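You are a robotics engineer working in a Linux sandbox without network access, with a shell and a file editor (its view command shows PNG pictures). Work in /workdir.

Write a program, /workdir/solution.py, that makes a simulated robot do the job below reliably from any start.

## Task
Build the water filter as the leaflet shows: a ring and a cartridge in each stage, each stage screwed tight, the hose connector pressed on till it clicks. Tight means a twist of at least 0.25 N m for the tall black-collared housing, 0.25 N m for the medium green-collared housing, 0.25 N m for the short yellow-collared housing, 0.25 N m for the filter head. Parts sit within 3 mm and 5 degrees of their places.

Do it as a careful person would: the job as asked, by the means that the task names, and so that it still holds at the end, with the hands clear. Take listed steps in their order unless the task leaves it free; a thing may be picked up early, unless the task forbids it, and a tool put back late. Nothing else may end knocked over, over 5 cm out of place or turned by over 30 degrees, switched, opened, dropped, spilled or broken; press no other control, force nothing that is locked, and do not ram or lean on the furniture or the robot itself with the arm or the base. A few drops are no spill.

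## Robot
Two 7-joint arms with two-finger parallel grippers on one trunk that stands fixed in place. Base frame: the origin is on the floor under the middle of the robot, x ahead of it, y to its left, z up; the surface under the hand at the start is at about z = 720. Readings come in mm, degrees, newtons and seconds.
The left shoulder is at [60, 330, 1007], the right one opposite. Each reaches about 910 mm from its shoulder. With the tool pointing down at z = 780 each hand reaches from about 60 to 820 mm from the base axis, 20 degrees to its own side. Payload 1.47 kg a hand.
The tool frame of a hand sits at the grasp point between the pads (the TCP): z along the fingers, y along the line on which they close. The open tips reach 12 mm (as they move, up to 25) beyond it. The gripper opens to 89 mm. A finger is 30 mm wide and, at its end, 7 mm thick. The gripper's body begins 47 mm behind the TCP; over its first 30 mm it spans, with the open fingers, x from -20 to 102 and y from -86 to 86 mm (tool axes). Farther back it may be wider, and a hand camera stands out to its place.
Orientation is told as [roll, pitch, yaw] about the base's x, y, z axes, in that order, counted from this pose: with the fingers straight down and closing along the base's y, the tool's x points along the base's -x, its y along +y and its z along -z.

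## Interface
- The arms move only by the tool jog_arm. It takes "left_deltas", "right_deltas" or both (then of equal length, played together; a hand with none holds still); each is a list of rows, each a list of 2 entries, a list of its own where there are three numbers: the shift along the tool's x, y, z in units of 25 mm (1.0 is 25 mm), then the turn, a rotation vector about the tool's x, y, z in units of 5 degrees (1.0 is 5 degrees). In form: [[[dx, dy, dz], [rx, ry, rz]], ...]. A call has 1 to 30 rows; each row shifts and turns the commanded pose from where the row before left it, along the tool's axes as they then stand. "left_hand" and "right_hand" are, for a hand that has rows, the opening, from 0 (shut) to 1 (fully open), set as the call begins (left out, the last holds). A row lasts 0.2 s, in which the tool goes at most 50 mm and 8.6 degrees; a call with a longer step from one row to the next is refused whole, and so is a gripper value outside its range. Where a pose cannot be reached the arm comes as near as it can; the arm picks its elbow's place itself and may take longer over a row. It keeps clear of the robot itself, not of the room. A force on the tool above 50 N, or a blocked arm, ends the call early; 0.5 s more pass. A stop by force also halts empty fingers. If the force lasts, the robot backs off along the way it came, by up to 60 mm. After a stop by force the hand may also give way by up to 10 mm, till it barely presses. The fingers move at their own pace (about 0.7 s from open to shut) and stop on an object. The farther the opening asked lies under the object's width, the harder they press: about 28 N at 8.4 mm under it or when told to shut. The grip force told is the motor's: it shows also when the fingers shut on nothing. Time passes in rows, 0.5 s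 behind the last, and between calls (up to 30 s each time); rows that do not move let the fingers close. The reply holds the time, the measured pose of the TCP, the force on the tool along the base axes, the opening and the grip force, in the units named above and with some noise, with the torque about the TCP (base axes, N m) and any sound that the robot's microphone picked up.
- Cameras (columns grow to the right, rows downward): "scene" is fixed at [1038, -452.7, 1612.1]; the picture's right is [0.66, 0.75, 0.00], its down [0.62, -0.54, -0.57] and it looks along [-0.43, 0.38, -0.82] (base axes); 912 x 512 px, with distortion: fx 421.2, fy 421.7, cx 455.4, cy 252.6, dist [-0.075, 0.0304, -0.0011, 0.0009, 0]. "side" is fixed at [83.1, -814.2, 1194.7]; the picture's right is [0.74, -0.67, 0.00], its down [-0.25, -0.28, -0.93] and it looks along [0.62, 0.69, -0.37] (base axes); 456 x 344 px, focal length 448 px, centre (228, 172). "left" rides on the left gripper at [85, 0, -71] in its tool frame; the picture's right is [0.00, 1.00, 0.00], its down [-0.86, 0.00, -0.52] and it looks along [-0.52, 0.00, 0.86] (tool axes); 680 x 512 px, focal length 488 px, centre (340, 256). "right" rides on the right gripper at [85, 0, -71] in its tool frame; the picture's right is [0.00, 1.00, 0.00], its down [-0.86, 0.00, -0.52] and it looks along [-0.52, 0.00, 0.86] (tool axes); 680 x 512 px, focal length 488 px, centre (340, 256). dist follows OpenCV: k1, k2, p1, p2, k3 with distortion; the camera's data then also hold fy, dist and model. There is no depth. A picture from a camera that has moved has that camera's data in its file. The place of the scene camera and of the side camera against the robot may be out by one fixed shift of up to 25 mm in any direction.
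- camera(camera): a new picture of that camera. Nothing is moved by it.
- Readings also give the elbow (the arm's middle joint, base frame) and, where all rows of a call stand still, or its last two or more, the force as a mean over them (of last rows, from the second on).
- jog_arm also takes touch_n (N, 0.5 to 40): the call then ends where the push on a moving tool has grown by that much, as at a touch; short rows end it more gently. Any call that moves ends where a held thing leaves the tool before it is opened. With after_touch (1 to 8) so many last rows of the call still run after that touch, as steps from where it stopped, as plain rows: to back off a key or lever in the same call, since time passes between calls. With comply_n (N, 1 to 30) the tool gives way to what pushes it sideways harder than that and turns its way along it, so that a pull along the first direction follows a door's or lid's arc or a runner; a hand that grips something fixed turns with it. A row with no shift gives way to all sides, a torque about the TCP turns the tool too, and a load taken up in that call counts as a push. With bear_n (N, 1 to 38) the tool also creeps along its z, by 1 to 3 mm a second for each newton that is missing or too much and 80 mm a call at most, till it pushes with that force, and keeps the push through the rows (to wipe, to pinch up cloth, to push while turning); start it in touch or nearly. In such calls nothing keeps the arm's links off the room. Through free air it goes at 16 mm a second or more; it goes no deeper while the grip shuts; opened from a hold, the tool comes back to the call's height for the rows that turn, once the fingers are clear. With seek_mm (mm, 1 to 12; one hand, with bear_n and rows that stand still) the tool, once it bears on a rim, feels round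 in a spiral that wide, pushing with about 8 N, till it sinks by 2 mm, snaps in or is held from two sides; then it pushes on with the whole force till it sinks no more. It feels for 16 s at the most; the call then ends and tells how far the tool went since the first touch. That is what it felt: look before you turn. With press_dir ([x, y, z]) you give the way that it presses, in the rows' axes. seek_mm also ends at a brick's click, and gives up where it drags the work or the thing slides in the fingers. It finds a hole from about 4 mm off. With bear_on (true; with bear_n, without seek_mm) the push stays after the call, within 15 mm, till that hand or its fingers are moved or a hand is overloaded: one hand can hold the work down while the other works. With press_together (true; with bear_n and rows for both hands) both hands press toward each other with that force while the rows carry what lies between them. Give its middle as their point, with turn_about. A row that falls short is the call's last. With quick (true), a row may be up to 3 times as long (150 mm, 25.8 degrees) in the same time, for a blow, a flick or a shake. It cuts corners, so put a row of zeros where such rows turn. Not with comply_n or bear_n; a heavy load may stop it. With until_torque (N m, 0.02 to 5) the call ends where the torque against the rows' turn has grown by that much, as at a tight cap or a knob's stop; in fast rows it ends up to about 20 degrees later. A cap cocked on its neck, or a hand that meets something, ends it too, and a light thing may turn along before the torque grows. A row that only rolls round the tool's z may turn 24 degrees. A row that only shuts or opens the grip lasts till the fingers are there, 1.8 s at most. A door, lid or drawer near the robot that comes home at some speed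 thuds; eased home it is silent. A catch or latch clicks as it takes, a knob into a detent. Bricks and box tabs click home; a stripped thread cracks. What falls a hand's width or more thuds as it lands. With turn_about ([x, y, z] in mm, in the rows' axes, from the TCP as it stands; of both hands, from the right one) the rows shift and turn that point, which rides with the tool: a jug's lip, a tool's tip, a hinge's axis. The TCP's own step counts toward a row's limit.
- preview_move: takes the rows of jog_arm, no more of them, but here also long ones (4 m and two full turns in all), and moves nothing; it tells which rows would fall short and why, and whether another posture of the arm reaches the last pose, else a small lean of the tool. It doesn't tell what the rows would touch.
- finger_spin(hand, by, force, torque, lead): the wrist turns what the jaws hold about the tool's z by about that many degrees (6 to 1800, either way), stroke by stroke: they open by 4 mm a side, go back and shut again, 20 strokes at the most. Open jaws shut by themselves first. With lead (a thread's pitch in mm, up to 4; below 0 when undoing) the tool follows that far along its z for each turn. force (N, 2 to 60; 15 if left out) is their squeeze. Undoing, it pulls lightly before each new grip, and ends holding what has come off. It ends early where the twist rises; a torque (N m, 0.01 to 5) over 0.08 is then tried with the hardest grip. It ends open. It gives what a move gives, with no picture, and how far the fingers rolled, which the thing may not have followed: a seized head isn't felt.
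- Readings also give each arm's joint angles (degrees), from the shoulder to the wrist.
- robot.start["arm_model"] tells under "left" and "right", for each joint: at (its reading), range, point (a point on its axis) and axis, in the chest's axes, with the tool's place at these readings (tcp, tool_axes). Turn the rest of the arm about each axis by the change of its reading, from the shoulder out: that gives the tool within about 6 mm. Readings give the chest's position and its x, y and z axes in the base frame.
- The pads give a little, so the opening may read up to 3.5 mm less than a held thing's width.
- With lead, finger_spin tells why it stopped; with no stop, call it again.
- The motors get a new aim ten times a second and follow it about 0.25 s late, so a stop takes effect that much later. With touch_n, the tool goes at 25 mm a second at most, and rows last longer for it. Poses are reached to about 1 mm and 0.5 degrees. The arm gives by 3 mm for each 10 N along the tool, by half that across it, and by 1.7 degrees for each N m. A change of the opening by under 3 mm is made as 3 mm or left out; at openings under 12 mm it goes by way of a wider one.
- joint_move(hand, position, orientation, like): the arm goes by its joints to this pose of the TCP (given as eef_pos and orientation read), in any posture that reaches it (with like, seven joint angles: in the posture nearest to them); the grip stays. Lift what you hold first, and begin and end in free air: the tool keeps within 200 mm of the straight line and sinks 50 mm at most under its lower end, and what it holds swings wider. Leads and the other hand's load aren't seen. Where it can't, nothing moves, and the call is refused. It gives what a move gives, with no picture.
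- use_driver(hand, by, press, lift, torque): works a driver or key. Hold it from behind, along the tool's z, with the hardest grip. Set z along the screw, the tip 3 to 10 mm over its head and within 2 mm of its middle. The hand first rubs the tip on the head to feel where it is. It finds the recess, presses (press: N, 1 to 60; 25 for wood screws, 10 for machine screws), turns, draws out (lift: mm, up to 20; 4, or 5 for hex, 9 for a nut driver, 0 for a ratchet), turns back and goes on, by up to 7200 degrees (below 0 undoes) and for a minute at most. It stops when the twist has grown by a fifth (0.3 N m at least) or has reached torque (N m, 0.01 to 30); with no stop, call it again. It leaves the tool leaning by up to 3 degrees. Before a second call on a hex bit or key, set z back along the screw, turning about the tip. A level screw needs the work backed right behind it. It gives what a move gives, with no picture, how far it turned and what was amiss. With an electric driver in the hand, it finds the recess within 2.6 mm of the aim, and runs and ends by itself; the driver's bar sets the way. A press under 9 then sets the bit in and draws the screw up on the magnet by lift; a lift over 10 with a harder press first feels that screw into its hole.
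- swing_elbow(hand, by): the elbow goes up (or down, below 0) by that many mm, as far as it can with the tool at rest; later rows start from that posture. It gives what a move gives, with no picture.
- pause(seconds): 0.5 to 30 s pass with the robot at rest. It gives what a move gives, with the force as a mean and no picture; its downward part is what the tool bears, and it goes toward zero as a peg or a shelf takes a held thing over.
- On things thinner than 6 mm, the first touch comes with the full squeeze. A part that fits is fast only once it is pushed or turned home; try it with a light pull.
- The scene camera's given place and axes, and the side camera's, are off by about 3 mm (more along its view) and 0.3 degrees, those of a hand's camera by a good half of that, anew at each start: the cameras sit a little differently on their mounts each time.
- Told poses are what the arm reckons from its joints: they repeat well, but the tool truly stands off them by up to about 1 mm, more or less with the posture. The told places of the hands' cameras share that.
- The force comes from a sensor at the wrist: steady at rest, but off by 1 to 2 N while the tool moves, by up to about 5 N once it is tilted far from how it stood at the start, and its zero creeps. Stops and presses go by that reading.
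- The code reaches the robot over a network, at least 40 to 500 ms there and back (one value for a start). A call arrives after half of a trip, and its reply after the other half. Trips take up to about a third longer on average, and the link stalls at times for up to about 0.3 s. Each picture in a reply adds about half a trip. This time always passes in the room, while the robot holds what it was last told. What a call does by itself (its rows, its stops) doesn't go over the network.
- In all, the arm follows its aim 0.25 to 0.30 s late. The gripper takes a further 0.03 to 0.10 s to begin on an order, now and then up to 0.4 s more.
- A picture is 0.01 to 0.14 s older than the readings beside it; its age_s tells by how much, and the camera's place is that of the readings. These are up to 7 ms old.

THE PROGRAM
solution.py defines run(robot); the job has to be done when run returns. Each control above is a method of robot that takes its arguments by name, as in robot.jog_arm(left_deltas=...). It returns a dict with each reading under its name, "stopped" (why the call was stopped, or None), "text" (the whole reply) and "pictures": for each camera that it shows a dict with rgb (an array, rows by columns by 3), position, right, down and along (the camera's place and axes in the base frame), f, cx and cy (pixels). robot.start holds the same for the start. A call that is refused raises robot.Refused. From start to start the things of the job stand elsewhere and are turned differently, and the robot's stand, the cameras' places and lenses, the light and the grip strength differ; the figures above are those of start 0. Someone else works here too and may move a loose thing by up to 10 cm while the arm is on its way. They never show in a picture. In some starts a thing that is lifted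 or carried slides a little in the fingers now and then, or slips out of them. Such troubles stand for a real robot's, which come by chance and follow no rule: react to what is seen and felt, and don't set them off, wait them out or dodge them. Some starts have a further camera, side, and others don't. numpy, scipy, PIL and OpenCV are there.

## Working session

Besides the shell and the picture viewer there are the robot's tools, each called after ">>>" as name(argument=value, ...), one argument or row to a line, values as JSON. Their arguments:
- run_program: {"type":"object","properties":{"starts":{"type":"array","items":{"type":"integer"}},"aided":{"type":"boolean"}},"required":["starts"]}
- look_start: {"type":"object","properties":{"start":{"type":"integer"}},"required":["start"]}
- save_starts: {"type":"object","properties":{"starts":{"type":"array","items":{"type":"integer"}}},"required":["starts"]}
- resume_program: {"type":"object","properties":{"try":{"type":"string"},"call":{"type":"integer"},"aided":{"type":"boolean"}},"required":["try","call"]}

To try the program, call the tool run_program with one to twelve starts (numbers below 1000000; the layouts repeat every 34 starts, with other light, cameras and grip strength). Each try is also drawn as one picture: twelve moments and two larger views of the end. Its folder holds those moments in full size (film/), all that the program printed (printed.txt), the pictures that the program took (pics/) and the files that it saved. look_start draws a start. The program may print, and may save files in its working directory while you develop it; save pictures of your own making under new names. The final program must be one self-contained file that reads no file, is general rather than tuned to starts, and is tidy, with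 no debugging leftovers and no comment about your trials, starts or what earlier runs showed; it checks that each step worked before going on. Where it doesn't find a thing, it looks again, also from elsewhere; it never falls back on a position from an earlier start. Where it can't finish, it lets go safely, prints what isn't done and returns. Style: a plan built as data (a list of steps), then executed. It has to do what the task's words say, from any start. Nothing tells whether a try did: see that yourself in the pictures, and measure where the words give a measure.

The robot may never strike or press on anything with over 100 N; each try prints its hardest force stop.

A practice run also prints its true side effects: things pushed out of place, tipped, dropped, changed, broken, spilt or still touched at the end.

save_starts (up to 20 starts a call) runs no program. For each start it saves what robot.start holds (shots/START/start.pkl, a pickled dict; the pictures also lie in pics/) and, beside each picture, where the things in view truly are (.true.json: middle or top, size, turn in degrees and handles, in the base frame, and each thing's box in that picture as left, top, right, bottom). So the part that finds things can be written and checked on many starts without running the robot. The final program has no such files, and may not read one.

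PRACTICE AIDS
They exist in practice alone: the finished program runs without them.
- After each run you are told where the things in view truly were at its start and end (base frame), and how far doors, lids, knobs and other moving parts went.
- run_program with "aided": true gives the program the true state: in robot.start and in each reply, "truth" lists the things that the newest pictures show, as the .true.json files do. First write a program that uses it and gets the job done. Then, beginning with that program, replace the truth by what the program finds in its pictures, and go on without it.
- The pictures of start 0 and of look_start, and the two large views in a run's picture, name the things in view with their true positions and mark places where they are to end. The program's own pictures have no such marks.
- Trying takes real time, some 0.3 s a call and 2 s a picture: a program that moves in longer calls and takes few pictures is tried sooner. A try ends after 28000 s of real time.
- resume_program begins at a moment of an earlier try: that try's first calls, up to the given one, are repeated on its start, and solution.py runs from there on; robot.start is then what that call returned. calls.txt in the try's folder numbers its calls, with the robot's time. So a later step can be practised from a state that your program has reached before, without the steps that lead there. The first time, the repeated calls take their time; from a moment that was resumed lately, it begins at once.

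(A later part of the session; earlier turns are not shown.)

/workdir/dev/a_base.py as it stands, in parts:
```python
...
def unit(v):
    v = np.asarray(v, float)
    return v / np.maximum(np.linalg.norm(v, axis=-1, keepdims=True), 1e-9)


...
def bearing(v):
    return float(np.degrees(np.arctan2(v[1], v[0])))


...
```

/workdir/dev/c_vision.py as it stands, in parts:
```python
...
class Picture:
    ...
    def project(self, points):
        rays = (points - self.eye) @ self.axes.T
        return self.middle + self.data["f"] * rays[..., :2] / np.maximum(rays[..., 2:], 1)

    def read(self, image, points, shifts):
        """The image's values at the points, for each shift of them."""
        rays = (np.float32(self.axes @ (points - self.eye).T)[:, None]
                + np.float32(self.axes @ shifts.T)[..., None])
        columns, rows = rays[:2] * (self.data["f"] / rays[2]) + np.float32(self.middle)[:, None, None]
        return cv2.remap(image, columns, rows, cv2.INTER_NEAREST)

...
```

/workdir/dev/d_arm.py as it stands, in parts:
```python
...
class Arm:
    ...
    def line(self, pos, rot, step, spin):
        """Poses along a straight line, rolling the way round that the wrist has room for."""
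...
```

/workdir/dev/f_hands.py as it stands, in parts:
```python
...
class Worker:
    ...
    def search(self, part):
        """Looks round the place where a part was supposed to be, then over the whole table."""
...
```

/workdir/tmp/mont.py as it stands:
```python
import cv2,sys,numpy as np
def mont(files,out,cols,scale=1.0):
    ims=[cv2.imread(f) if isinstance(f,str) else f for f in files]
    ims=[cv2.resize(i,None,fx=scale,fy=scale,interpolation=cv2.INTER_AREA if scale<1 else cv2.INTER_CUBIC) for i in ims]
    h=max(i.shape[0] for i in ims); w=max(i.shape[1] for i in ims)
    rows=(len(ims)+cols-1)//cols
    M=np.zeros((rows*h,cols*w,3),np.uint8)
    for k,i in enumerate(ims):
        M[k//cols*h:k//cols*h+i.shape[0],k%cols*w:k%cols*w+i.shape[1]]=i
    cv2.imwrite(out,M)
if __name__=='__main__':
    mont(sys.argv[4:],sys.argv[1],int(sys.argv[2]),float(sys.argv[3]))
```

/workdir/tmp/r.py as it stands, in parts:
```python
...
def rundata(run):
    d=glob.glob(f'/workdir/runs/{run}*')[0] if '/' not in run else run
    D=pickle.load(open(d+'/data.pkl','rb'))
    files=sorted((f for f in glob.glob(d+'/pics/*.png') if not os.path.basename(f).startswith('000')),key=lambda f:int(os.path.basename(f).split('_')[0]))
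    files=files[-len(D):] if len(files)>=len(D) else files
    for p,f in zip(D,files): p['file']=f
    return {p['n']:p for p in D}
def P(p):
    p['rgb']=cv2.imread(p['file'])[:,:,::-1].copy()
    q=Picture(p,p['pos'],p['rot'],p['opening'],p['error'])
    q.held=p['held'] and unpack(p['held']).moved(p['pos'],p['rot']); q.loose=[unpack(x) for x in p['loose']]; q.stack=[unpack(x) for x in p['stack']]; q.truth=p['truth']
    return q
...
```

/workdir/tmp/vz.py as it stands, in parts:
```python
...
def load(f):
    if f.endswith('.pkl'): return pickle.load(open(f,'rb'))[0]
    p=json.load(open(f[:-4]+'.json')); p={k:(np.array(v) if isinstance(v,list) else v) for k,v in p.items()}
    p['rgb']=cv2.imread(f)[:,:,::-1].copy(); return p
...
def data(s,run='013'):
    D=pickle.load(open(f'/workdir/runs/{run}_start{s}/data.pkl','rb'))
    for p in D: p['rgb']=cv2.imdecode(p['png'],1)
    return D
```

```bash
cd /workdir; sed -n '/^ 15[0-9] /,/^ 19[0-9] /p' runs/020_start53/printed.txt | cut -c1-220 | head -24; echo ...; grep -E "grip w|did not close|grasp right|grasp left" runs/020_start53/printed.txt | cut -c1-160 | tail -42; echo; grep -v "stops so far': '[12], the hardest at 50 N'}$" runs/020_start59/printed.txt | grep -E "^[a-zA-Z]|search|survey|   ! " | cut -c1-330
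```

```text
 151  312   grip w 9.4 of 10.8 short -0.2 [ 0.7 -0.6  0.4]
 153  314   hold ring [ 556 -259  766] t2 s0.75 err[-1.5  0.4 -0.5] T1 exp ring [ 557 -259  766] t0 s0.92 err[-0.3  0.4 -1.1] T1 d [ 0.3 -1.1 -0.6] ang 1.8
 155  318   hold ring [434 -33 803] t2 s0.84 err[-1.7  0.4 -0.4] T1 exp ring [434 -33 803] t2 s0.75 err[-1.7  0.3  0. ] T1 d [0.  0.1 0.4] ang 0.5
 155  318   track 0.62 [-0.8 -0.4] foot [396 -20 752] t0 s0.00 err[-1.6  0.2  0.5] T0
 157  322    ! jog_arm {'stopped': 'stopped in row 1 (right hand): the held thing left the tool; the commanded pose is now the measured one'}
lay ring: the right arm was stopped: stopped in row 1 (right hand): the held thing left the tool; the commanded pose is now the measured one
 163  329   seen ring [396 -20 772] t1 s0.62 err[-16.7  24.9  10.5] T75 0.48 0.53 moved 2.5
 163  329   track 0.79 [ 0.1 -0.3] foot [397 -20 752] t0 s0.00 err[-1.5 -0.1  0.5] T0
 163  329   seat off [-0.2 -0.1 -2.5]
 163  329   track 0.74 [-0.1  0. ] foot [396 -20 752] t0 s0.00 err[-1.6 -0.   0.5] T0
 163  329 STEP lay ring
 163  329 STEP put carbon cartridge
 167  335   seen carb [ 663 -172  753] t2 s1.08 err[-0.5 -0.1  0.1] T0 0.97 0.95 moved 2.2
 167  335   grasp right top cost 0.1 lean 0 w 32 
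 172  343   last carb [ 663 -172  753] t2 s0.91 err[-0.9  0.3  0.1] T0 moved 0.5
 175  350   grip w 31.5 of 32.0 short -1.0 [-0.1  0.3  0.5]
 177  352   hold carb [ 663 -172  780] t1 s0.83 err[-0.9  0.1 -0.8] T0 exp carb [ 663 -172  781] t2 s1.08 err[-0.7  0.4  0.2] T0 d [ 0.1 -0.3  1. ] ang 1.1
 179  356   hold carb [434 -32 823] t0 s0.83 err[-0.5  0.1  0.2] T1 exp carb [434 -32 823] t0 s0.83 err[-0.7  0.1  0.1] T1 d [-0.2  0.  -0.1] ang 0.3
 179  356   track 0.72 [-0.   0.1] foot [396 -20 752] t0 s0.00 err[-1.6  0.   0.5] T0
 186  368   lower [ 0.2 -0.2  0.2] F [ 0.8 -0.1  0.1]
 192  376   seen carb [396 -20 801] t0 s0.91 err[-0.8 -0.3 -0.4] T0 0.73 0.81 moved 0.6
...
 151  312   grip w 9.4 of 10.8 short -0.2 [ 0.7 -0.6  0.4]
 167  335   grasp right top cost 0.1 lean 0 w 32 
 175  350   grip w 31.5 of 32.0 short -1.0 [-0.1  0.3  0.5]
 197  387   grasp left side cost 2.5 lean 30 w 55 
 205  402   grip w 53.9 of 55.0 short 0.8 [-0.1 -0.3  1. ]
 221  434   grasp left top cost 0.5 lean 0 w 42 
 229  449   grip w 42.3 of 42.4 short 0.4 [-0.5  0.   0.7]
 327  643   grasp right top cost 0.9 lean 0 w 11 
 334  656   grip w 10.1 of 10.8 short -0.7 [ 0.2 -0.3  0.2]
 353  686   grasp right top cost 0.1 lean 0 w 32 
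 360  698   grip w 31.8 of 32.0 short -0.1 [ 0.2 -0.3  0.5]
 382  736   grasp left top cost 0.1 lean 0 w 42 
 390  751   grip w 42.3 of 42.4 short 0.1 [-0.2  0.2  0.9]
 478  921   grasp right top cost 0.9 lean 0 w 11 
 486  936   grip w 0.0 of 10.8 short 0.7 [1.1 0.4 2.9]
lay ring: the fingers did not close on the ring
 493  945   grasp right top cost 1.1 lean 0 w 11 
 501  960   grip w 0.0 of 10.8 short 1.4 [0.6 0.2 3. ]
lay ring: the fingers did not close on the ring
 508  970   grasp right top cost 0.8 lean 0 w 11 
 516  985   grip w 0.0 of 10.8 short 0.4 [ 0.2 -0.5  1.5]
lay ring: the fingers did not close on the ring
 523  996   grasp right top cost 1.3 lean 0 w 11 
 531 1010   grip w 10.8 of 10.8 short -0.1 [-0.1 -0.8  0.9]
 550 1039   grasp right top cost 0.1 lean 0 w 32 
 557 1052   grip w 31.8 of 32.0 short -0.5 [ 0.2 -0.5  1.4]
 578 1088   grasp left top cost 0.1 lean 0 w 42 
 586 1102   grip w 42.0 of 42.4 short 0.4 [-0.3  0.1  1. ]
 670 1264   grasp right top cost 0.8 lean 0 w 11 
 678 1279   grip w 0.0 of 10.8 short 0.3 [-0.1  0.5  2. ]
lay ring: the fingers did not close on the ring
 685 1288   grasp right top cost 0.9 lean 0 w 11 
 691 1300   grip w 0.0 of 10.8 short 0.4 [ 0.2 -0.2  0.6]
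lay ring: the fingers did not close on the ring
 698 1310   grasp right top cost 0.9 lean 0 w 11 
 706 1325   grip w 0.0 of 10.8 short 0.5 [0.9 0.1 3.1]
lay ring: the fingers did not close on the ring
 713 1334   grasp right top cost 1.2 lean 0 w 11 
 719 1346   grip w 0.0 of 10.8 short 0.7 [0.2 0.1 3.6]
lay ring: the fingers did not close on the ring
 726 1358   grasp right top cost 1.1 lean 0 w 11 
 733 1371   grip w 9.1 of 10.8 short 0.6 [-0.3  0.   2.6]

  17   54 survey 14 of 14 foot [705 135 745] t0 s0.70 err[ 2.1  1.5 -7.3] T0 tall [714 391 746] t88 s0.59 err[ 0.1  3.1 -4.6] T90 medi [708 269 748] t1 s0.84 err[ 1.9  1.5 -5.2] T0 head [615 273 742] t0 s0.90 err[ 1.2  1.3 -5. ] T0 conn [ 775 -257  735] t90 s0.56 err[-2.9 -2.9  0.9] T90 carb [755 -26 746] t4 s0.89 err[ 4.5 -1.2 
  55  172   search filter 0.58 [460.7  69.9 720. ]
calibrate foot: the foot has moved
press connector: the right arm was stopped: stopped in row 3 (right hand): the force on the tool passed its limit at 50 N (the readings are from after the stop); the commanded pose is now the measured one
press connector: the right arm was stopped: stopped in row 4 (right hand): the force on the tool passed its limit at 50 N (the readings are from after the stop); the commanded pose is now the measured one
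The filter is built.
```

```bash
cd /workdir; grep -v "stops so far': '[12], the hardest at 50 N'}$" runs/020_start59/printed.txt | sed -n '/STEP press/,$p' | cut -c1-200 | head -70; grep -B12 "foot has moved" runs/020_start59/printed.txt | cut -c1-200
```

```text
 741 1703 STEP press connector
 742 1709   park [ 2.  -0.2 -1.7  0.3 -0.7 -0.1  1. ]
 746 1717   seen conn [ 778 -254  734] t90 s0.83 err[-0.3 -0.1 -0.4] T90 0.74 0.73 moved 4.0
 746 1717   grasp right side cost 2.8 lean 10 w 27 lays
 751 1727   last conn [ 778 -254  734] t90 s0.79 err[-0.3 -0.  -0.4] T90 moved 0.1
 754 1736   grip w 27.5 of 27.4 short -0.2 [ 1.2 -0.4  0.5]
 756 1738   hold conn [ 778 -254  762] t90 s0.81 err[-0.4  0.5  0.3] T90 exp conn [ 777 -255  762] t90 s0.83 err[-0.6  0.5 -0.3] T90 d [ 0.3 -0.1 -0.5] ang 0.1
 756 1738   set down at [ 511.4 -180.9  733.7] [-0.5  0.9  0. ] lean 10
 758 1745   hold conn [ 511 -182  759] t90 s0.84 err[-0.4 -0.3  0. ] T90 exp conn [ 511 -182  759] t90 s0.81 err[-0.3 -0.1  0.2] T90 d [-0.2 -0.1  0.1] ang 0.3
 763 1757   lower [ 0.1 -0.2  0.2] F [ 1.  -0.6  1.5]
 769 1768   seen conn [ 510 -180  735] t89 s0.97 err[-1.9  1.1  0.6] T90 0.83 0.90 moved 1.9
 769 1768   grasp right side cost 3.3 lean 34 w 25 
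 774 1777   last conn [ 510 -180  735] t89 s0.85 err[-1.7  1.4  0.6] T90 moved 0.3
 777 1786   grip w 24.3 of 25.0 short 1.5 [-0.1  1.1  2.4]
 779 1788   hold conn [ 510 -182  761] t90 s0.85 err[-0.6  0.2  0.6] T90 exp conn [ 510 -181  761] t89 s0.97 err[-0.8  1.3  1.1] T90 d [-0.6 -0.4  1.1] ang 0.8
 779 1788   set down at [ 476.4 -180.9  743. ] [0. 0. 1.] lean 55
 781 1794   hold conn [ 476 -181  769] t0 s0.84 err[-0.6 -0.   0.7] T0 exp conn [ 477 -181  769] t0 s0.85 err[-0.4 -0.3  0.8] T0 d [0.  0.2 0.3] ang 0.3
 786 1806   lower [ 0.4 -0.   0.7] F [ 0.5 -1.2  2.6]
 792 1818   seen conn [ 476 -181  744] t0 s0.90 err[-0.6 -0.   0.6] T0 0.83 0.82 moved 0.3
 792 1818   grasp right top cost 0.0 lean 0 w 14 
 795 1823   last conn [ 476 -181  744] t0 s0.83 err[-0.8  0.3  0.6] T0 moved 0.4
 798 1832   grip w 13.4 of 14.0 short -0.5 [ 0.9 -0.3  1.2]
 800 1834   hold conn [ 476 -182  771] t0 s0.62 err[ 0.3 -0.8  0.2] T0 exp conn [ 476 -181  772] t0 s0.90 err[ 0.2 -0.1  0.5] T0 d [-0.5 -0.4  0.3] ang 0.2
 802 1839   hold conn [ 500   60 1009] t1 s0.57 err[ 0.5 -0.3  0.2] T0 exp conn [ 499   59 1009] t0 s0.62 err[ 0.3 -0.7  0.2] T0 d [-0.1  0.5  0. ] ang 0.6
 802 1839   track 0.94 [-0.7 -0. ] head [460  70 947] t0 s0.00 err[-0.4 -0.7  0. ] T0
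 809 1855   lower [ 0.5 -0.  11.7] F [ 1.2 -0.1  1.3]
 810 1857     press 11.6 [-0.6 -0.6  5. ] 
 811 1859     press 10.7 [-1.3 -0.8  8. ] 
 812 1861     press 9.9 [-0.8 -0.2 11.9] 
 813 1863     press 6.0 [0.1 0.1 9.3] 
 814 1866     press 5.7 [-0.9 -0.5 13.6] 
 815 1868     press 5.0 [-1.6 -1.1 16.7] 
 816 1870     press 4.0 [-0.9 -0.8 20.9] 
 817 1872     press 3.8 [-1.6 -1.3 24. ] 
 818 1874     press 3.2 [-1.7 -2.2 28.5] 
 819 1876     press 2.8 [-2.8 -2.8 31.8] 
press connector: the right arm was stopped: stopped in row 3 (right hand): the force on the tool passed its limit at 50 N (the readings are from after the stop); the commanded pose is now the measured
 822 1882 STEP press connector
 824 1884   hold conn [ 499   59 1009] t1 s0.56 err[ 0.1 -0.6  0.4] T1 exp conn [ 500   60 1009] t0 s0.57 err[ 0.6 -0.3 -0.3] T1 d [ 0.4 -0.5 -0.7] ang 1.7
 824 1884   track 0.93 [0.  0.1] head [460  70 947] t0 s0.00 err[-0.4 -0.6  0. ] T0
 830 1898   lower [ 0.8  0.8 14.7] F [ 1.2 -0.3  1.2]
 838 1912   eased 11.1
 839 1915     press 11.2 [-1.  -1.   5.7] 
 840 1917     press 10.6 [-2.  -1.7  9.7] 
 841 1919     press 9.9 [-1.  -0.8 11.8] 
 842 1921     press 5.6 [0.3 0.  9.3] 
 843 1923     press 5.5 [-2.  -2.2 14.4] 
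 844 1925     press 5.1 [-2.5 -1.8 18.9] 
 845 1927     press 4.6 [-2.9 -1.4 22.6] 
 846 1929     press 4.3 [-2.  -2.  25.1] 
 847 1932     press 3.6 [-3.  -2.7 29.6] 
press connector: the right arm was stopped: stopped in row 4 (right hand): the force on the tool passed its limit at 50 N (the readings are from after the stop); the commanded pose is now the measured
 850 1938 STEP press connector
 852 1940   hold conn [ 499   60 1009] t1 s0.60 err[-0.3 -0.8  0.2] T1 exp conn [ 499   60 1009] t1 s0.56 err[-0.2 -0.8 -0.1] T1 d [ 0.1 -0.  -0.3] ang 0.2
 852 1940   track 0.94 [-0.2 -0.1] head [459  70 947] t0 s0.00 err[-0.6 -0.7  0. ] T0
 858 1953   lower [ 0.3  0.4 14.3] F [ 1.4 -0.4  1.2]
 865 1965   eased 11.4
 866 1968     press 11.5 [-1.4 -0.8  5.5] 
 867 1970     press 11.0 [-1.7 -1.   8.3] 
 868 1972     press 10.2 [-0.3 -0.1 11.4] 
 869 1974     press 5.8 [-0.2  0.1  8.8] 
 870 1976     press 5.7 [-2.3 -0.7 13.9] 
 871 1978     press 5.4 [-2.6 -1.6 18. ] 
 872 1980     press 5.1 [-3.4 -2.2 21.5] 
 873 1982     press 4.5 [-2.2 -1.5 25.4] 
 874 1984     press 4.1 [-2.8 -1.6 28.8] 
 875 1987     press 0.2 [-2.2 -1.1 28.1] snap
 887 2007   seen conn [460  70 976] t0 s0.91 err[ 0.  -1.1 -0.4] T0 0.83 0.79 moved 0.9
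 887 2007   track 0.82 [-0.  -0.5] head [459  70 947] t0 s0.00 err[-0.6 -1.2  0. ] T0
 887 2007   seat off [ 0.7  0.  -0.4]
  18   88   park [-1.2  0.1  0.8 -0.2  0.7  0.1 -0.5]
  22   96   seen foot [705 133 748] t1 s0.84 err[ 1.5 -0.  -3.5] T0 0.82 0.77 moved 4.1
  22   96   grasp left top cost 0.1 lean 0 w 42 
  26  104   last foot [704 133 748] t1 s0.81 err[ 1.5  0.2 -3.5] T0 moved 0.2
  29  112   grip w 42.2 of 42.4 short 3.5 [-2.3 -0.3  5.4]
  31  115   hold foot [704 135 773] t0 s0.79 err[ 2.  -0.4 -3.8] T0 exp foot [703 134 774] t0 s0.84 err[ 0.9 -1.  -3.4] T0 d [-0.3  1.3  0.4] ang 0.4
  31  115   set down at [461.4  70.  752.5] [0. 0. 1.] lean 0
  33  121   hold foot [461  70 777] t1 s0.78 err[ 1.7 -0.9 -3.8] T1 exp foot [461  70 778] t0 s0.79 err[ 2.1 -0.8 -3.2] T1 d [ 0.1 -0.4  0.7] ang 1.0
  38  134   lower [ 0.2 -0.4 -3.9] F [ -0.6   0.  -17.1]
  40  138 STEP calibrate foot
  50  158   track 0.38 [-2.2  2.5] foot [459  72 752] t0 s0.00 err[-0.8  0.9  0.5] T0
  55  172   search filter 0.58 [460.7  69.9 720. ]
calibrate foot: the foot has moved
```

```bash
cd /workdir; cat > tmp/rg.py <<'E'
exec(open('tmp/r.py').read())
import re
rows=[]
for r in sorted(glob.glob('runs/01[6-9]_*')+glob.glob('runs/02*_*')):
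    if not os.path.exists(r+'/data.pkl'): continue
    D={p['n']:p for p in pickle.load(open(r+'/data.pkl','rb'))}
    L=open(r+'/printed.txt').read().splitlines(); last=None
    for i,l in enumerate(L):
        if ' last ring' in l: last=l
        m=re.search(r'grip w ([\d.]+) of 10.8 short (\S+) \[(.*)\]',l)
        if m and last:
            n=int(last.split()[0]); p=D[n]; c=np.array(re.search(r'\[(.*?)\]',last).group(1).split(),float)
            e=re.search(r'err\[(.*?)\] T(\d+)',last)
            if not e or abs(c[2]-739)>2.5 or int(e.group(2))>2: continue
            e=np.array(e.group(1).split(),float); T=c-e
            out=unit((p['pos']-c)*[1,1,0]); b=[t for t in p['truth'] if 'board' in t['name']]
            yaw=b[0]['yaw'] if b else -90
            rel=abs((bearing(out)-yaw+90)%180-90)
            slip=any('held thing left' in x for x in L[i+1:i+2])
            rows.append((r[5:],float(m.group(1)),float(m.group(2)),float(m.group(3).split()[2]),rel,e[2],e@out,slip,T))
A=np.array([x[1:8] for x in rows],float); ok=A[:,0]>6
print(len(A),(~ok).sum())
for lo in range(0,90,10):
    m=(A[:,3]>=lo)&(A[:,3]<lo+10.01); 
    if m.any(): print(lo,m.sum(),'fail',(~ok&m).sum(),'w %.1f short %.1f Fz %.1f'%(A[m&ok,0].mean(),A[m,1].mean(),A[m,2].mean()))
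for x in rows:
    if x[1]<9.6 or x[7]: print(x[0],'w %.1f short %.1f Fz %.1f rel %.0f ez %.1f eout %.1f'%x[1:7],'slip'*x[7],x[8].round())
E
python3 tmp/rg.py
```

```text
151 14
0 24 fail 0 w 10.7 short 0.2 Fz 1.0
10 17 fail 2 w 9.9 short 0.4 Fz 0.9
20 3 fail 2 w 10.7 short 0.5 Fz 1.5
30 2 fail 1 w 10.8 short 0.6 Fz 2.2
40 2 fail 1 w 9.9 short 0.8 Fz 3.3
50 1 fail 0 w 9.1 short 0.6 Fz 2.6
60 62 fail 3 w 10.1 short 0.3 Fz 1.1
70 38 fail 5 w 9.9 short 0.3 Fz 1.1
80 2 fail 0 w 10.9 short -0.1 Fz 1.1
018_start18 w 9.1 short 0.9 Fz 2.0 rel 68 ez 0.2 eout 0.3 slip [ 742. -150.  739.]
018_start20 w 9.2 short 1.2 Fz 2.5 rel 67 ez 1.0 eout 0.0 slip [ 636. -204.  739.]
018_start4 w 9.5 short 1.3 Fz 0.4 rel 67 ez -1.3 eout 0.2  [ 692. -150.  739.]
019_start1 w 0.0 short 0.7 Fz 0.4 rel 67 ez 0.8 eout -0.6  [ 552. -136.  739.]
019_start16 w 9.9 short -0.0 Fz 2.0 rel 68 ez -0.0 eout 0.5 slip [ 645. -288.  739.]
020_start52 w 10.1 short 0.5 Fz 0.4 rel 68 ez -0.8 eout 0.2 slip [ 664. -228.  739.]
020_start53 w 9.4 short -0.2 Fz 0.4 rel 70 ez -0.7 eout 0.6  [ 558. -259.  739.]
020_start53 w 0.0 short 0.7 Fz 2.9 rel 74 ez -0.4 eout -0.9  [ 636. -256.  739.]
020_start53 w 0.0 short 1.4 Fz 3.0 rel 41 ez -0.8 eout -0.0  [ 635. -256.  739.]
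020_start53 w 0.0 short 0.4 Fz 1.5 rel 22 ez 0.1 eout 0.6  [ 638. -254.  739.]
020_start53 w 0.0 short 0.3 Fz 2.0 rel 74 ez -0.1 eout 0.8  [ 642. -332.  739.]
020_start53 w 0.0 short 0.4 Fz 0.6 rel 74 ez -0.3 eout -0.8  [ 644. -330.  739.]
020_start53 w 0.0 short 0.5 Fz 3.1 rel 24 ez -0.1 eout 0.7  [ 646. -331.  739.]
020_start53 w 0.0 short 0.7 Fz 3.6 rel 33 ez -0.3 eout -0.6  [ 644. -330.  739.]
020_start53 w 9.1 short 0.6 Fz 2.6 rel 58 ez -0.4 eout 1.3 slip [ 648. -325.  739.]
020_start57 w 0.0 short 0.1 Fz 0.7 rel 70 ez 0.2 eout 1.0  [ 562. -324.  739.]
020_start57 w 0.0 short 0.8 Fz 2.4 rel 71 ez 0.5 eout -0.6  [ 556. -324.  738.]
020_start57 w 9.2 short 0.5 Fz 1.3 rel 67 ez -0.1 eout 0.4 slip [ 641. -248.  739.]
020_start57 w 0.0 short 1.3 Fz 0.8 rel 18 ez -0.2 eout 0.0  [ 640. -250.  739.]
020_start57 w 0.0 short 1.0 Fz 3.3 rel 18 ez 0.1 eout 0.1  [ 639. -250.  739.]
020_start57 w 0.0 short -0.0 Fz -0.6 rel 69 ez 0.2 eout 0.4  [ 637. -250.  739.]
020_start57 w 0.0 short 1.5 Fz 2.3 rel 68 ez -0.5 eout -0.6  [ 636. -251.  740.]
020_start58 w 9.5 short -0.1 Fz 0.7 rel 73 ez 0.2 eout 0.1  [ 641. -224.  739.]
```

```bash
cd /workdir; grep -h -m1 "lower" runs/020_*/printed.txt | cut -c1-120; sed -n '/^ 819 /,/^ 822 /p' runs/020_start59/printed.txt | cut -c1-500; ls runs/020_start59; grep -E "^ *(819|820|821)\b" runs/020_start59/calls.txt | cut -c1-400
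```

```text
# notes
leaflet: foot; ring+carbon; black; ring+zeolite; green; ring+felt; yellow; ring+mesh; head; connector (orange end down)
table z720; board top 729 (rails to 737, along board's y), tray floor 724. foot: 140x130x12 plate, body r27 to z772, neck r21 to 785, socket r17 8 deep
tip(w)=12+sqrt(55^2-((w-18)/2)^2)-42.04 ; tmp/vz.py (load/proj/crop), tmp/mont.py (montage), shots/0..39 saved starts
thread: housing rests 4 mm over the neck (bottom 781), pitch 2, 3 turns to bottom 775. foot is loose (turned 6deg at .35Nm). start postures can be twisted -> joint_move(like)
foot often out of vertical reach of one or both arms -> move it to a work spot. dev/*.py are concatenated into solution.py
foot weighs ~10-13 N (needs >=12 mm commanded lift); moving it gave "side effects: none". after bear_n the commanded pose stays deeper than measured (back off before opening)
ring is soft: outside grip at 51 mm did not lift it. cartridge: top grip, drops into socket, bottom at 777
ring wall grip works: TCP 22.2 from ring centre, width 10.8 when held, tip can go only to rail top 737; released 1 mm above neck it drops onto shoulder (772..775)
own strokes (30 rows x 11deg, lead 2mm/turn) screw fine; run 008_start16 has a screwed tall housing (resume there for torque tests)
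housing wall is a 12-gon (52.8 flats, 54.5 corners). torque readings chatter +-0.3 near seat -> average many. seat stiffens over ~10deg (1080..1089deg from engagement); .75Nm no crack; foot slips ~.35-.6Nm unless pressed
wall grip (flats or corners) chatters and can kick; NECK grip (42.4) + pressing down 8mm(12N) is quiet (sd .01)
  38  110   lower [-0.5 -0.2  0.9] F [ -0.2  -0.4 -16.6]
  39  114   lower [-0.6  0.2 -3.2] F [ -0.3  -0.2 -15.4]
  40  101   lower [ 0.3 -0.   2. ] F [  0.8  -0.4 -15.3]
 113  229   lower [ 0.1  0.2 -0.1] F [ -0.1  -2.5 -14.6]
  55  112   lower [ 0.2 -0.  -0.4] F [ -1.4  -1.6 -14. ]
  39  109   lower [-0.7  0.1  1.8] F [ -2.5   0.2 -14.1]
  38  134   lower [ 0.2 -0.4 -3.9] F [ -0.6   0.  -17.1]
  38  112   lower [-0.1  0.3  1.5] F [ -0.6   0.8 -14.9]
  39  103   lower [-0.6  0.5 -3.1] F [ -0.6   0.3 -17.4]
  57  140   lower [-0.   0.2 -1.4] F [ -0.7  -0.3 -16.6]
  39  105   lower [-0.6  0.1  2.1] F [ -1.2  -0.2 -16.9]
  39  113   lower [ 0.3 -0.1 -1.3] F [ -1.2  -0.2 -15.4]
 819 1876     press 2.8 [-2.8 -2.8 31.8] 
 820 1878    ! jog_arm {'stopped': 'stopped in row 3 (right hand): the force on the tool passed its limit at 50 N (the readings are from after the stop); the commanded pose is now the measured one', 'heard': 'snap', 'stops so far': '1, the hardest at 50 N'}
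press connector: the right arm was stopped: stopped in row 3 (right hand): the force on the tool passed its limit at 50 N (the readings are from after the stop); the commanded pose is now the measured one
 821 1880    ! jog_arm {'stops so far': '1, the hardest at 50 N'}
 822 1882    ! jog_arm {'heard': 'pop', 'stops so far': '1, the hardest at 50 N'}
calls.txt
data.pkl
film
film.png
pics
printed.txt
solution.py
819 1876.1 s jog_arm
820 1877.7 s jog_arm
821 1879.5 s jog_arm
```

```bash
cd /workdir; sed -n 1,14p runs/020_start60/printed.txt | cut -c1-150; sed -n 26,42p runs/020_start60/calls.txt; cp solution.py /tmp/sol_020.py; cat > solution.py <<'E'
def run(robot):
    for k in range(2):
        r = robot.pause(seconds=2)
        for s in ('left','right'):
            print(s, r[s+'_eef_pos'], r[s+'_contact_force'], r[s+'_ft_torque'], r[s+'_width'], r[s+'_finger_force'])
    print(r['text'])
E
```

```text
   2    9 STEP set_out foot
  11   34   park [-7.3 -0.2  5.8  0.4  3.3 -0.4 -3.6]
  17   43 survey 14 of 14 tall [648 273 752] t89 s0.59 err[ 0.4 -2.4  0.8] T90 conn [ 657 -370  732] t91 s0.67 err[-0.7  0.2 -2. ] T90
  18   76   park [-1.1 -0.1  0.7 -0.1  0.5 -0.  -0.7]
  22   83   seen foot [668  37 753] t0 s0.80 err[ 0.1 -0.5  1.1] T0 0.78 0.73 moved 2.5
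  22   83   grasp left top cost 0.1 lean 0 w 42 
  26   89   last foot [668  36 753] t0 s0.76 err[ 0.1 -0.5  1.1] T0 moved 0.1
  29   96   grip w 42.5 of 42.4 short 0.1 [2.1 1.  0.3]
  31   99   hold foot [666  37 782] t1 s0.78 err[-0.7 -0.1  0.8] T0 exp foot [666  37 781] t0 s0.80 err[-0.8  0.2 -0.3] T0 d [-0.3 -0.1 -1.1] ang 1.0
  31   99   set down at [401.   35.7 752.5] [0. 0. 1.] lean 1
  33  103   hold foot [401  36 778] t0 s0.79 err[ 0.4 -0.5  1.2] T0 exp foot [401  36 779] t0 s0.78 err[ 0.5 -0.3  1.9] T0 d [-0.2 -0.1  0.7] ang 0.6
  38  112   lower [-0.1  0.3  1.5] F [ -0.6   0.8 -14.9]
  40  117 STEP calibrate foot
  50  132   track 0.71 [ 0.1 -0.4] foot [401  35 752] t0 s0.00 err[-0.2 -0.6  0.5] T0
26 89.1 s camera
27 92.0 s jog_arm
28 94.1 s jog_arm
29 95.8 s jog_arm
30 98.6 s jog_arm
31 98.8 s camera
32 103.4 s jog_arm
33 103.5 s camera
34 105.6 s jog_arm
35 106.9 s jog_arm
36 108.2 s jog_arm
37 111.0 s jog_arm
38 112.3 s jog_arm
39 114.7 s jog_arm
40 116.6 s jog_arm
41 118.3 s jog_arm
42 118.4 s camera
```

>>> resume_program(
  try="020_start60",
  call=33,
  aided=true,
)

```text
start 60: the program ran to its end; ended at 109 s after 2 calls; force stops 0; side effects: filter foot is still touched; picture: runs/021_start60/film.png
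truly, at the start (base frame, mm): filter foot middle [668.0, 37.0, 752.0], turned -92.0 degrees; sealing ring middle [557.0, -192.0, 739.0], turned -94.0 degrees; carbon cartridge middle [698.0, -126.0, 753.0], turned -94.0 degrees; sealing ring middle [552.0, -270.0, 739.0], turned -94.0 degrees; zeolite cartridge middle [628.0, -121.0, 749.0], turned -94.0 degrees; sealing ring middle [635.0, -197.0, 739.0], turned -94.0 degrees; felt cartridge middle [558.0, -117.0, 745.0], turned -94.0 degrees; sealing ring middle [630.0, -275.0, 739.0], turned -94.0 degrees; mesh cartridge middle [729.0, -224.0, 739.0], turned -3.0 degrees; tall black-collared housing middle [648.0, 275.0, 751.0], turned 61.0 degrees; medium green-collared housing middle [682.0, 184.0, 753.0], turned -90.0 degrees; short yellow-collared housing middle [551.0, 286.0, 749.0], turned 142.0 degrees; filter head middle [578.0, 184.0, 747.0], turned -90.0 degrees; hose connector middle [658.0, -370.0, 734.0], turned 45.0 degrees; cartridge board middle [623.0, -201.0, 728.0], turned -94.0 degrees; green housing tray middle [630.0, 230.0, 728.0], turned -90.0 degrees
truly, at the end (base frame, mm): filter foot middle [401.0, 36.0, 777.0], turned -112.0 degrees; sealing ring middle [557.0, -192.0, 739.0], turned -94.0 degrees; carbon cartridge middle [698.0, -126.0, 753.0], turned -94.0 degrees; sealing ring middle [552.0, -270.0, 739.0], turned -94.0 degrees; zeolite cartridge middle [628.0, -121.0, 749.0], turned -94.0 degrees; sealing ring middle [635.0, -197.0, 739.0], turned -94.0 degrees; felt cartridge middle [558.0, -117.0, 745.0], turned -94.0 degrees; sealing ring middle [630.0, -275.0, 739.0], turned -94.0 degrees; mesh cartridge middle [729.0, -224.0, 739.0], turned -3.0 degrees; tall black-collared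 housing middle [648.0, 275.0, 751.0], turned 61.0 degrees; medium green-collared housing middle [682.0, 184.0, 753.0], turned -90.0 degrees; short yellow-collared housing middle [551.0, 286.0, 749.0], turned 142.0 degrees; filter head middle [578.0, 184.0, 747.0], turned -90.0 degrees; hose connector middle [658.0, -370.0, 734.0], turned 45.0 degrees; blue t-shirt middle [463.0, -506.0, 765.0], its own corners (two of the hem, then the upper outer ends) [[563.0, -550.0, 722.0], [530.0, -531.0, 721.0], [560.0, -466.0, 750.0], [560.0, -481.0, 724.0]], the middle of its top edge [405.0, -484.0, 798.0], 12% lying open; green housing tray middle [630.0, 230.0, 728.0], turned -90.0 degrees
left [401.7, 34.9, 822.3] [-0.1, -0.3, -18.2] [0.05, -0.02, 0.01] 42.5 27.6
right [370.5, -400.3, 1020.4] [-0.1, 0.4, 0.3] [-0.06, -0.02, 0.0] 88.7 0.0
left [401.7, 34.9, 822.3] [0.1, -0.1, -18.1] [0.02, 0.0, 0.01] 42.5 28.2
right [370.5, -400.3, 1020.4] [-0.1, 0.4, 0.2] [-0.06, -0.01, -0.01] 88.7 0.1
time_s: 109.0
left_eef_pos: [401.7, 34.9, 822.3]
left_orientation: [-0.6, 1.5, -70.1]
left_contact_force: [0.1, -0.1, -18.1]
left_mean force: [0.06, -0.23, -18.14]
left_ft_torque: [0.02, 0.0, 0.01]
left_width: 42.5
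left_finger_force: 28.2
left_joint angles: [4.3, 13.0, 36.9, 129.8, -12.0, 42.0, 159.6]
left_elbow: [164.1, 291.1, 1283.0]
right_eef_pos: [370.5, -400.3, 1020.4]
right_orientation: [0.2, 0.0, -72.6]
right_contact_force: [-0.1, 0.4, 0.2]
right_mean force: [-0.16, 0.41, 0.22]
right_ft_torque: [-0.06, -0.01, -0.01]
right_width: 88.7
right_finger_force: 0.1
right_joint angles: [-13.8, -31.7, 0.7, 137.2, 0.5, 74.4, -120.7]
right_elbow: [-46.0, -303.0, 1284.0]
chest position: [0.2, -0.1, 1007.0]
chest axes: [[1.0, 0.0, -0.0002], [0.0, 1.0, 0.0], [0.0002, 0.0, 1.0]]
```

```bash
cd /workdir; cp /tmp/sol_020.py solution.py; cat > tmp/cor.py <<'E'
import json,glob,numpy as np,cv2
def rect(t,size=None):
    a=np.radians(t['yaw']); R=np.array([[np.cos(a),-np.sin(a)],[np.sin(a),np.cos(a)]]); s=np.array(size or t['size'][:2])/2
    return np.array(t['centre'][:2])+np.array([[1,1],[-1,1],[-1,-1],[1,-1]])*s@R.T
def edge(P,n=40): return np.vstack([np.linspace(P[i],P[(i+1)%4],n) for i in range(4)])
def dist(A,B):
    f=lambda A,B:min(-cv2.pointPolygonTest(B.astype(np.float32),tuple(map(float,p)),True) for p in edge(A))
    return min(f(A,B),f(B,A))
names=set()
for s in range(34):
    T={}
    for f in glob.glob(f'shots/{s}/pics/*.true.json'):
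        j=json.load(open(f)); j=j if isinstance(j,list) else j['things']
        for t in j: T[t['name'],tuple(t['centre'])]=t
    g=lambda n:next((t for t in T.values() if n in t['name']),None)
    F,B,Y=g('filter foot'),g('board'),g('tray'); names|={t['name'] for t in T.values()}
    if s==0: print(F,B,Y,sep='\n')
    out=[]
    for O in (B,Y):
        if O is None: out.append('   none      '); continue
        d=[dist(rect(F)-[dx,0],rect(O)) for dx in range(0,300,10)]
        out.append('%4.0f min %4.0f  '%(d[0],min(d))+'front %3.0f edge y %4.0f'%(rect(O)[:,0].min(),rect(O)[:,1].max() if O is B else rect(O)[:,1].min()))
    print(s,F['centre'][:2],'%4.0f'%F['yaw'],F['size'][:2],'|',*out,sep='  ')
print(names)
E
python3 tmp/cor.py
```

```text
{'name': 'filter foot', 'centre': [666.0, 36.0, 752.0], 'size': [140.0, 130.0, 65.0], 'yaw': -85.0, 'tilt': 0, 'foot_top_z': [720.0, 785.0], 'box': [92, 270, 251, 378]}
{'name': 'cartridge board', 'centre': [627.0, -203.0, 728.0], 'size': [230.0, 220.0, 17.0], 'yaw': -91.0, 'tilt': 0, 'foot_top_z': [720.0, 737.0], 'box': [0, 201, 78, 376]}
None
0  [666.0, 36.0]   -85  [140.0, 130.0]  |    48 min   47  front 515 edge y  -86     none      
1  [626.0, 174.0]  -177  [140.0, 130.0]  |    54 min   51  front 505 edge y   54     none      
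2  [657.0, 18.0]   -96  [140.0, 130.0]  |    30 min   30  front 508 edge y  -87    36 min   36  front 520 edge y  130
3  [640.0, 119.0]   -99  [140.0, 130.0]  |    26 min   20  front 506 edge y   20    28 min   26  front 507 edge y  224
4  [702.0, 85.0]   -86  [140.0, 130.0]  |    51 min   51  front 570 edge y  -40     none      
5  [656.0, 168.0]   -79  [140.0, 130.0]  |    27 min   27  front 520 edge y   60    33 min   33  front 510 edge y  282
6  [653.0, -44.0]   -92  [140.0, 130.0]  |    24 min   24  front 520 edge y -140     none      
7  [691.0, 107.0]   -98  [140.0, 130.0]  |    19 min   19  front 570 edge y   10    37 min   36  front 552 edge y  221
8  [661.0, 179.0]    10  [140.0, 130.0]  |     none          29 min   24  front 556 edge y  279
9  [694.0, -39.0]   -92  [140.0, 130.0]  |     none           none      
10  [719.0, 15.0]   -95  [140.0, 130.0]  |    30 min   30  front 570 edge y  -90    37 min   37  front 551 edge y  123
11  [692.0, 18.0]   160  [140.0, 130.0]  |     none          27 min   27  front 570 edge y  130
12  [641.0, 119.0]    12  [140.0, 130.0]  |     none          36 min   36  front 516 edge y  232
13  [696.0, 122.0]  -100  [140.0, 130.0]  |     none           none      
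14  [688.0, 60.0]   -96  [140.0, 130.0]  |     none          33 min   28  front 541 edge y  165
15  [699.0, 53.0]   -92  [140.0, 130.0]  |    21 min   21  front 570 edge y  -40    58 min   57  front 562 edge y  182
16  [612.0, 9.0]   -93  [140.0, 130.0]  |     none          48 min   48  front 520 edge y  130
17  [652.0, 115.0]   -92  [140.0, 130.0]  |     none          25 min   25  front 496 edge y  208
18  [709.0, 75.0]    93  [140.0, 130.0]  |    42 min   42  front 620 edge y  -40     none      
19  [638.0, -43.0]   -84  [140.0, 130.0]  |    29 min   29  front 510 edge y -143    17 min   17  front 517 edge y   50
20  [632.0, 34.0]   -82  [140.0, 130.0]  |    48 min   46  front 510 edge y  -90    18 min   15  front 519 edge y  127
21  [685.0, -31.0]   157  [140.0, 130.0]  |    22 min   22  front 570 edge y -140    24 min   24  front 570 edge y   80
22  [632.0, -19.0]    -9  [140.0, 130.0]  |    61 min   52  front 516 edge y -146    24 min   24  front 520 edge y   80
23  [640.0, -21.0]   -82  [140.0, 130.0]  |    38 min   37  front 517 edge y -136     none      
24  [616.0, 65.0]   100  [140.0, 130.0]  |     none          35 min   35  front 520 edge y  180
25  [703.0, 133.0]    -7  [140.0, 130.0]  |     none          24 min   24  front 570 edge y  230
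26  [668.0, 37.0]   -92  [140.0, 130.0]  |    53 min   43  front 505 edge y  -79    21 min   21  front 520 edge y  130
27  [624.0, 71.0]  -102  [140.0, 130.0]  |     none          27 min   27  front 520 edge y  180
28  [621.0, 117.0]   -19  [140.0, 130.0]  |     none          32 min   30  front 517 edge y  231
29  [663.0, 116.0]   114  [140.0, 130.0]  |     none          24 min   24  front 570 edge y  230
30  [699.0, 76.0]   -88  [140.0, 130.0]  |    44 min   44  front 570 edge y  -40     none      
31  [690.0, 177.0]   -95  [140.0, 130.0]  |    42 min   42  front 570 edge y   60    26 min   22  front 560 edge y  275
32  [634.0, 70.0]   -95  [140.0, 130.0]  |    49 min   49  front 514 edge y  -54     none      
33  [642.0, 129.0]  -101  [140.0, 130.0]  |    38 min   38  front 520 edge y   10    16 min   16  front 524 edge y  226
{'sealing ring', 'zeolite cartridge', 'hose connector', 'green housing tray', 'cartridge board', 'short yellow-collared housing', 'carbon cartridge', 'paint brush', 'tall black-collared housing', 'felt cartridge', 'filter head', 'medium green-collared housing', 'filter foot', 'mesh cartridge', 'blue t-shirt'}
```

```bash
cd /workdir; export OMP_NUM_THREADS=1; cat > tmp/v3.py <<'E'
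exec(open('tmp/r.py').read())
D=rundata('runs/020_start57'); print([n for n in D if 420<n<500])
ims=[]
for n in (427,431,445):
    q=P(D[n]); c=np.array([641,-248,737.]); s=5
    g=np.stack(np.meshgrid(np.arange(-50,50,1/s),np.arange(-50,50,1/s)),-1)
    pts=c+np.dstack([-g[...,1],-g[...,0],0*g[...,0]])
    im=cv2.remap(q.data['rgb'][:,:,::-1].copy(),np.float32(q.project(pts)),None,cv2.INTER_CUBIC)
    for k in range(0,500,50): cv2.line(im,(0,k),(12,k),(255,0,0),1); cv2.line(im,(k,0),(k,12),(255,0,0),1)
    ims.append(im)
cv2.imwrite('tmp/o.png',np.hstack(ims))
E
python3 tmp/v3.py; python3 - <<'E'
import pickle,glob
for s in (53,57,60,62,58):
    import re
    L=open(f'/workdir/runs/020_start{s}/printed.txt').read()
    print(s,re.findall(r'grip w (\S+) of (\S+)',L)[:16])
E
```

```text
[422, 425, 427, 431, 439, 441, 443, 445, 450, 458, 460, 465, 473, 475, 480, 488, 490, 495]
53 [('42.3', '42.4'), ('42.3', '42.4'), ('42.3', '42.4'), ('42.3', '42.4'), ('9.4', '10.8'), ('31.5', '32.0'), ('53.9', '55.0'), ('42.3', '42.4'), ('10.1', '10.8'), ('31.8', '32.0'), ('42.3', '42.4'), ('0.0', '10.8'), ('0.0', '10.8'), ('0.0', '10.8'), ('10.8', '10.8'), ('31.8', '32.0')]
57 [('42.4', '42.4'), ('42.0', '42.4'), ('10.0', '10.8'), ('31.6', '32.0'), ('42.4', '42.4'), ('0.0', '10.8'), ('0.0', '10.8'), ('9.6', '10.8'), ('31.9', '32.0'), ('42.4', '42.4'), ('9.2', '10.8'), ('0.0', '10.8'), ('0.0', '10.8'), ('0.0', '10.8'), ('0.0', '10.8')]
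60 [('42.5', '42.4'), ('10.5', '10.8'), ('31.6', '32.0'), ('42.5', '42.4'), ('41.5', '42.4'), ('10.9', '10.8'), ('10.5', '10.8'), ('31.6', '32.0'), ('42.5', '42.4'), ('10.5', '10.8'), ('31.6', '32.0'), ('41.5', '42.4'), ('10.5', '10.8'), ('31.6', '32.0'), ('52.7', '53.2'), ('27.5', '27.4')]
62 [('42.0', '42.4'), ('10.7', '10.8'), ('31.5', '32.0'), ('42.0', '42.4'), ('10.1', '10.8'), ('31.5', '32.0'), ('42.0', '42.4'), ('10.1', '10.8'), ('31.5', '32.0'), ('42.4', '42.4'), ('10.1', '10.8'), ('31.5', '32.0'), ('31.3', '32.0'), ('52.5', '53.2'), ('46.0', '46.0'), ('26.0', '25.0')]
58 [('41.9', '42.4'), ('10.8', '10.8'), ('31.7', '32.0'), ('54.7', '55.0'), ('42.5', '42.4'), ('10.1', '10.8'), ('31.1', '32.0'), ('42.5', '42.4'), ('10.1', '10.8'), ('31.1', '32.0'), ('42.5', '42.4'), ('9.5', '10.8'), ('32.0', '32.0')]
```

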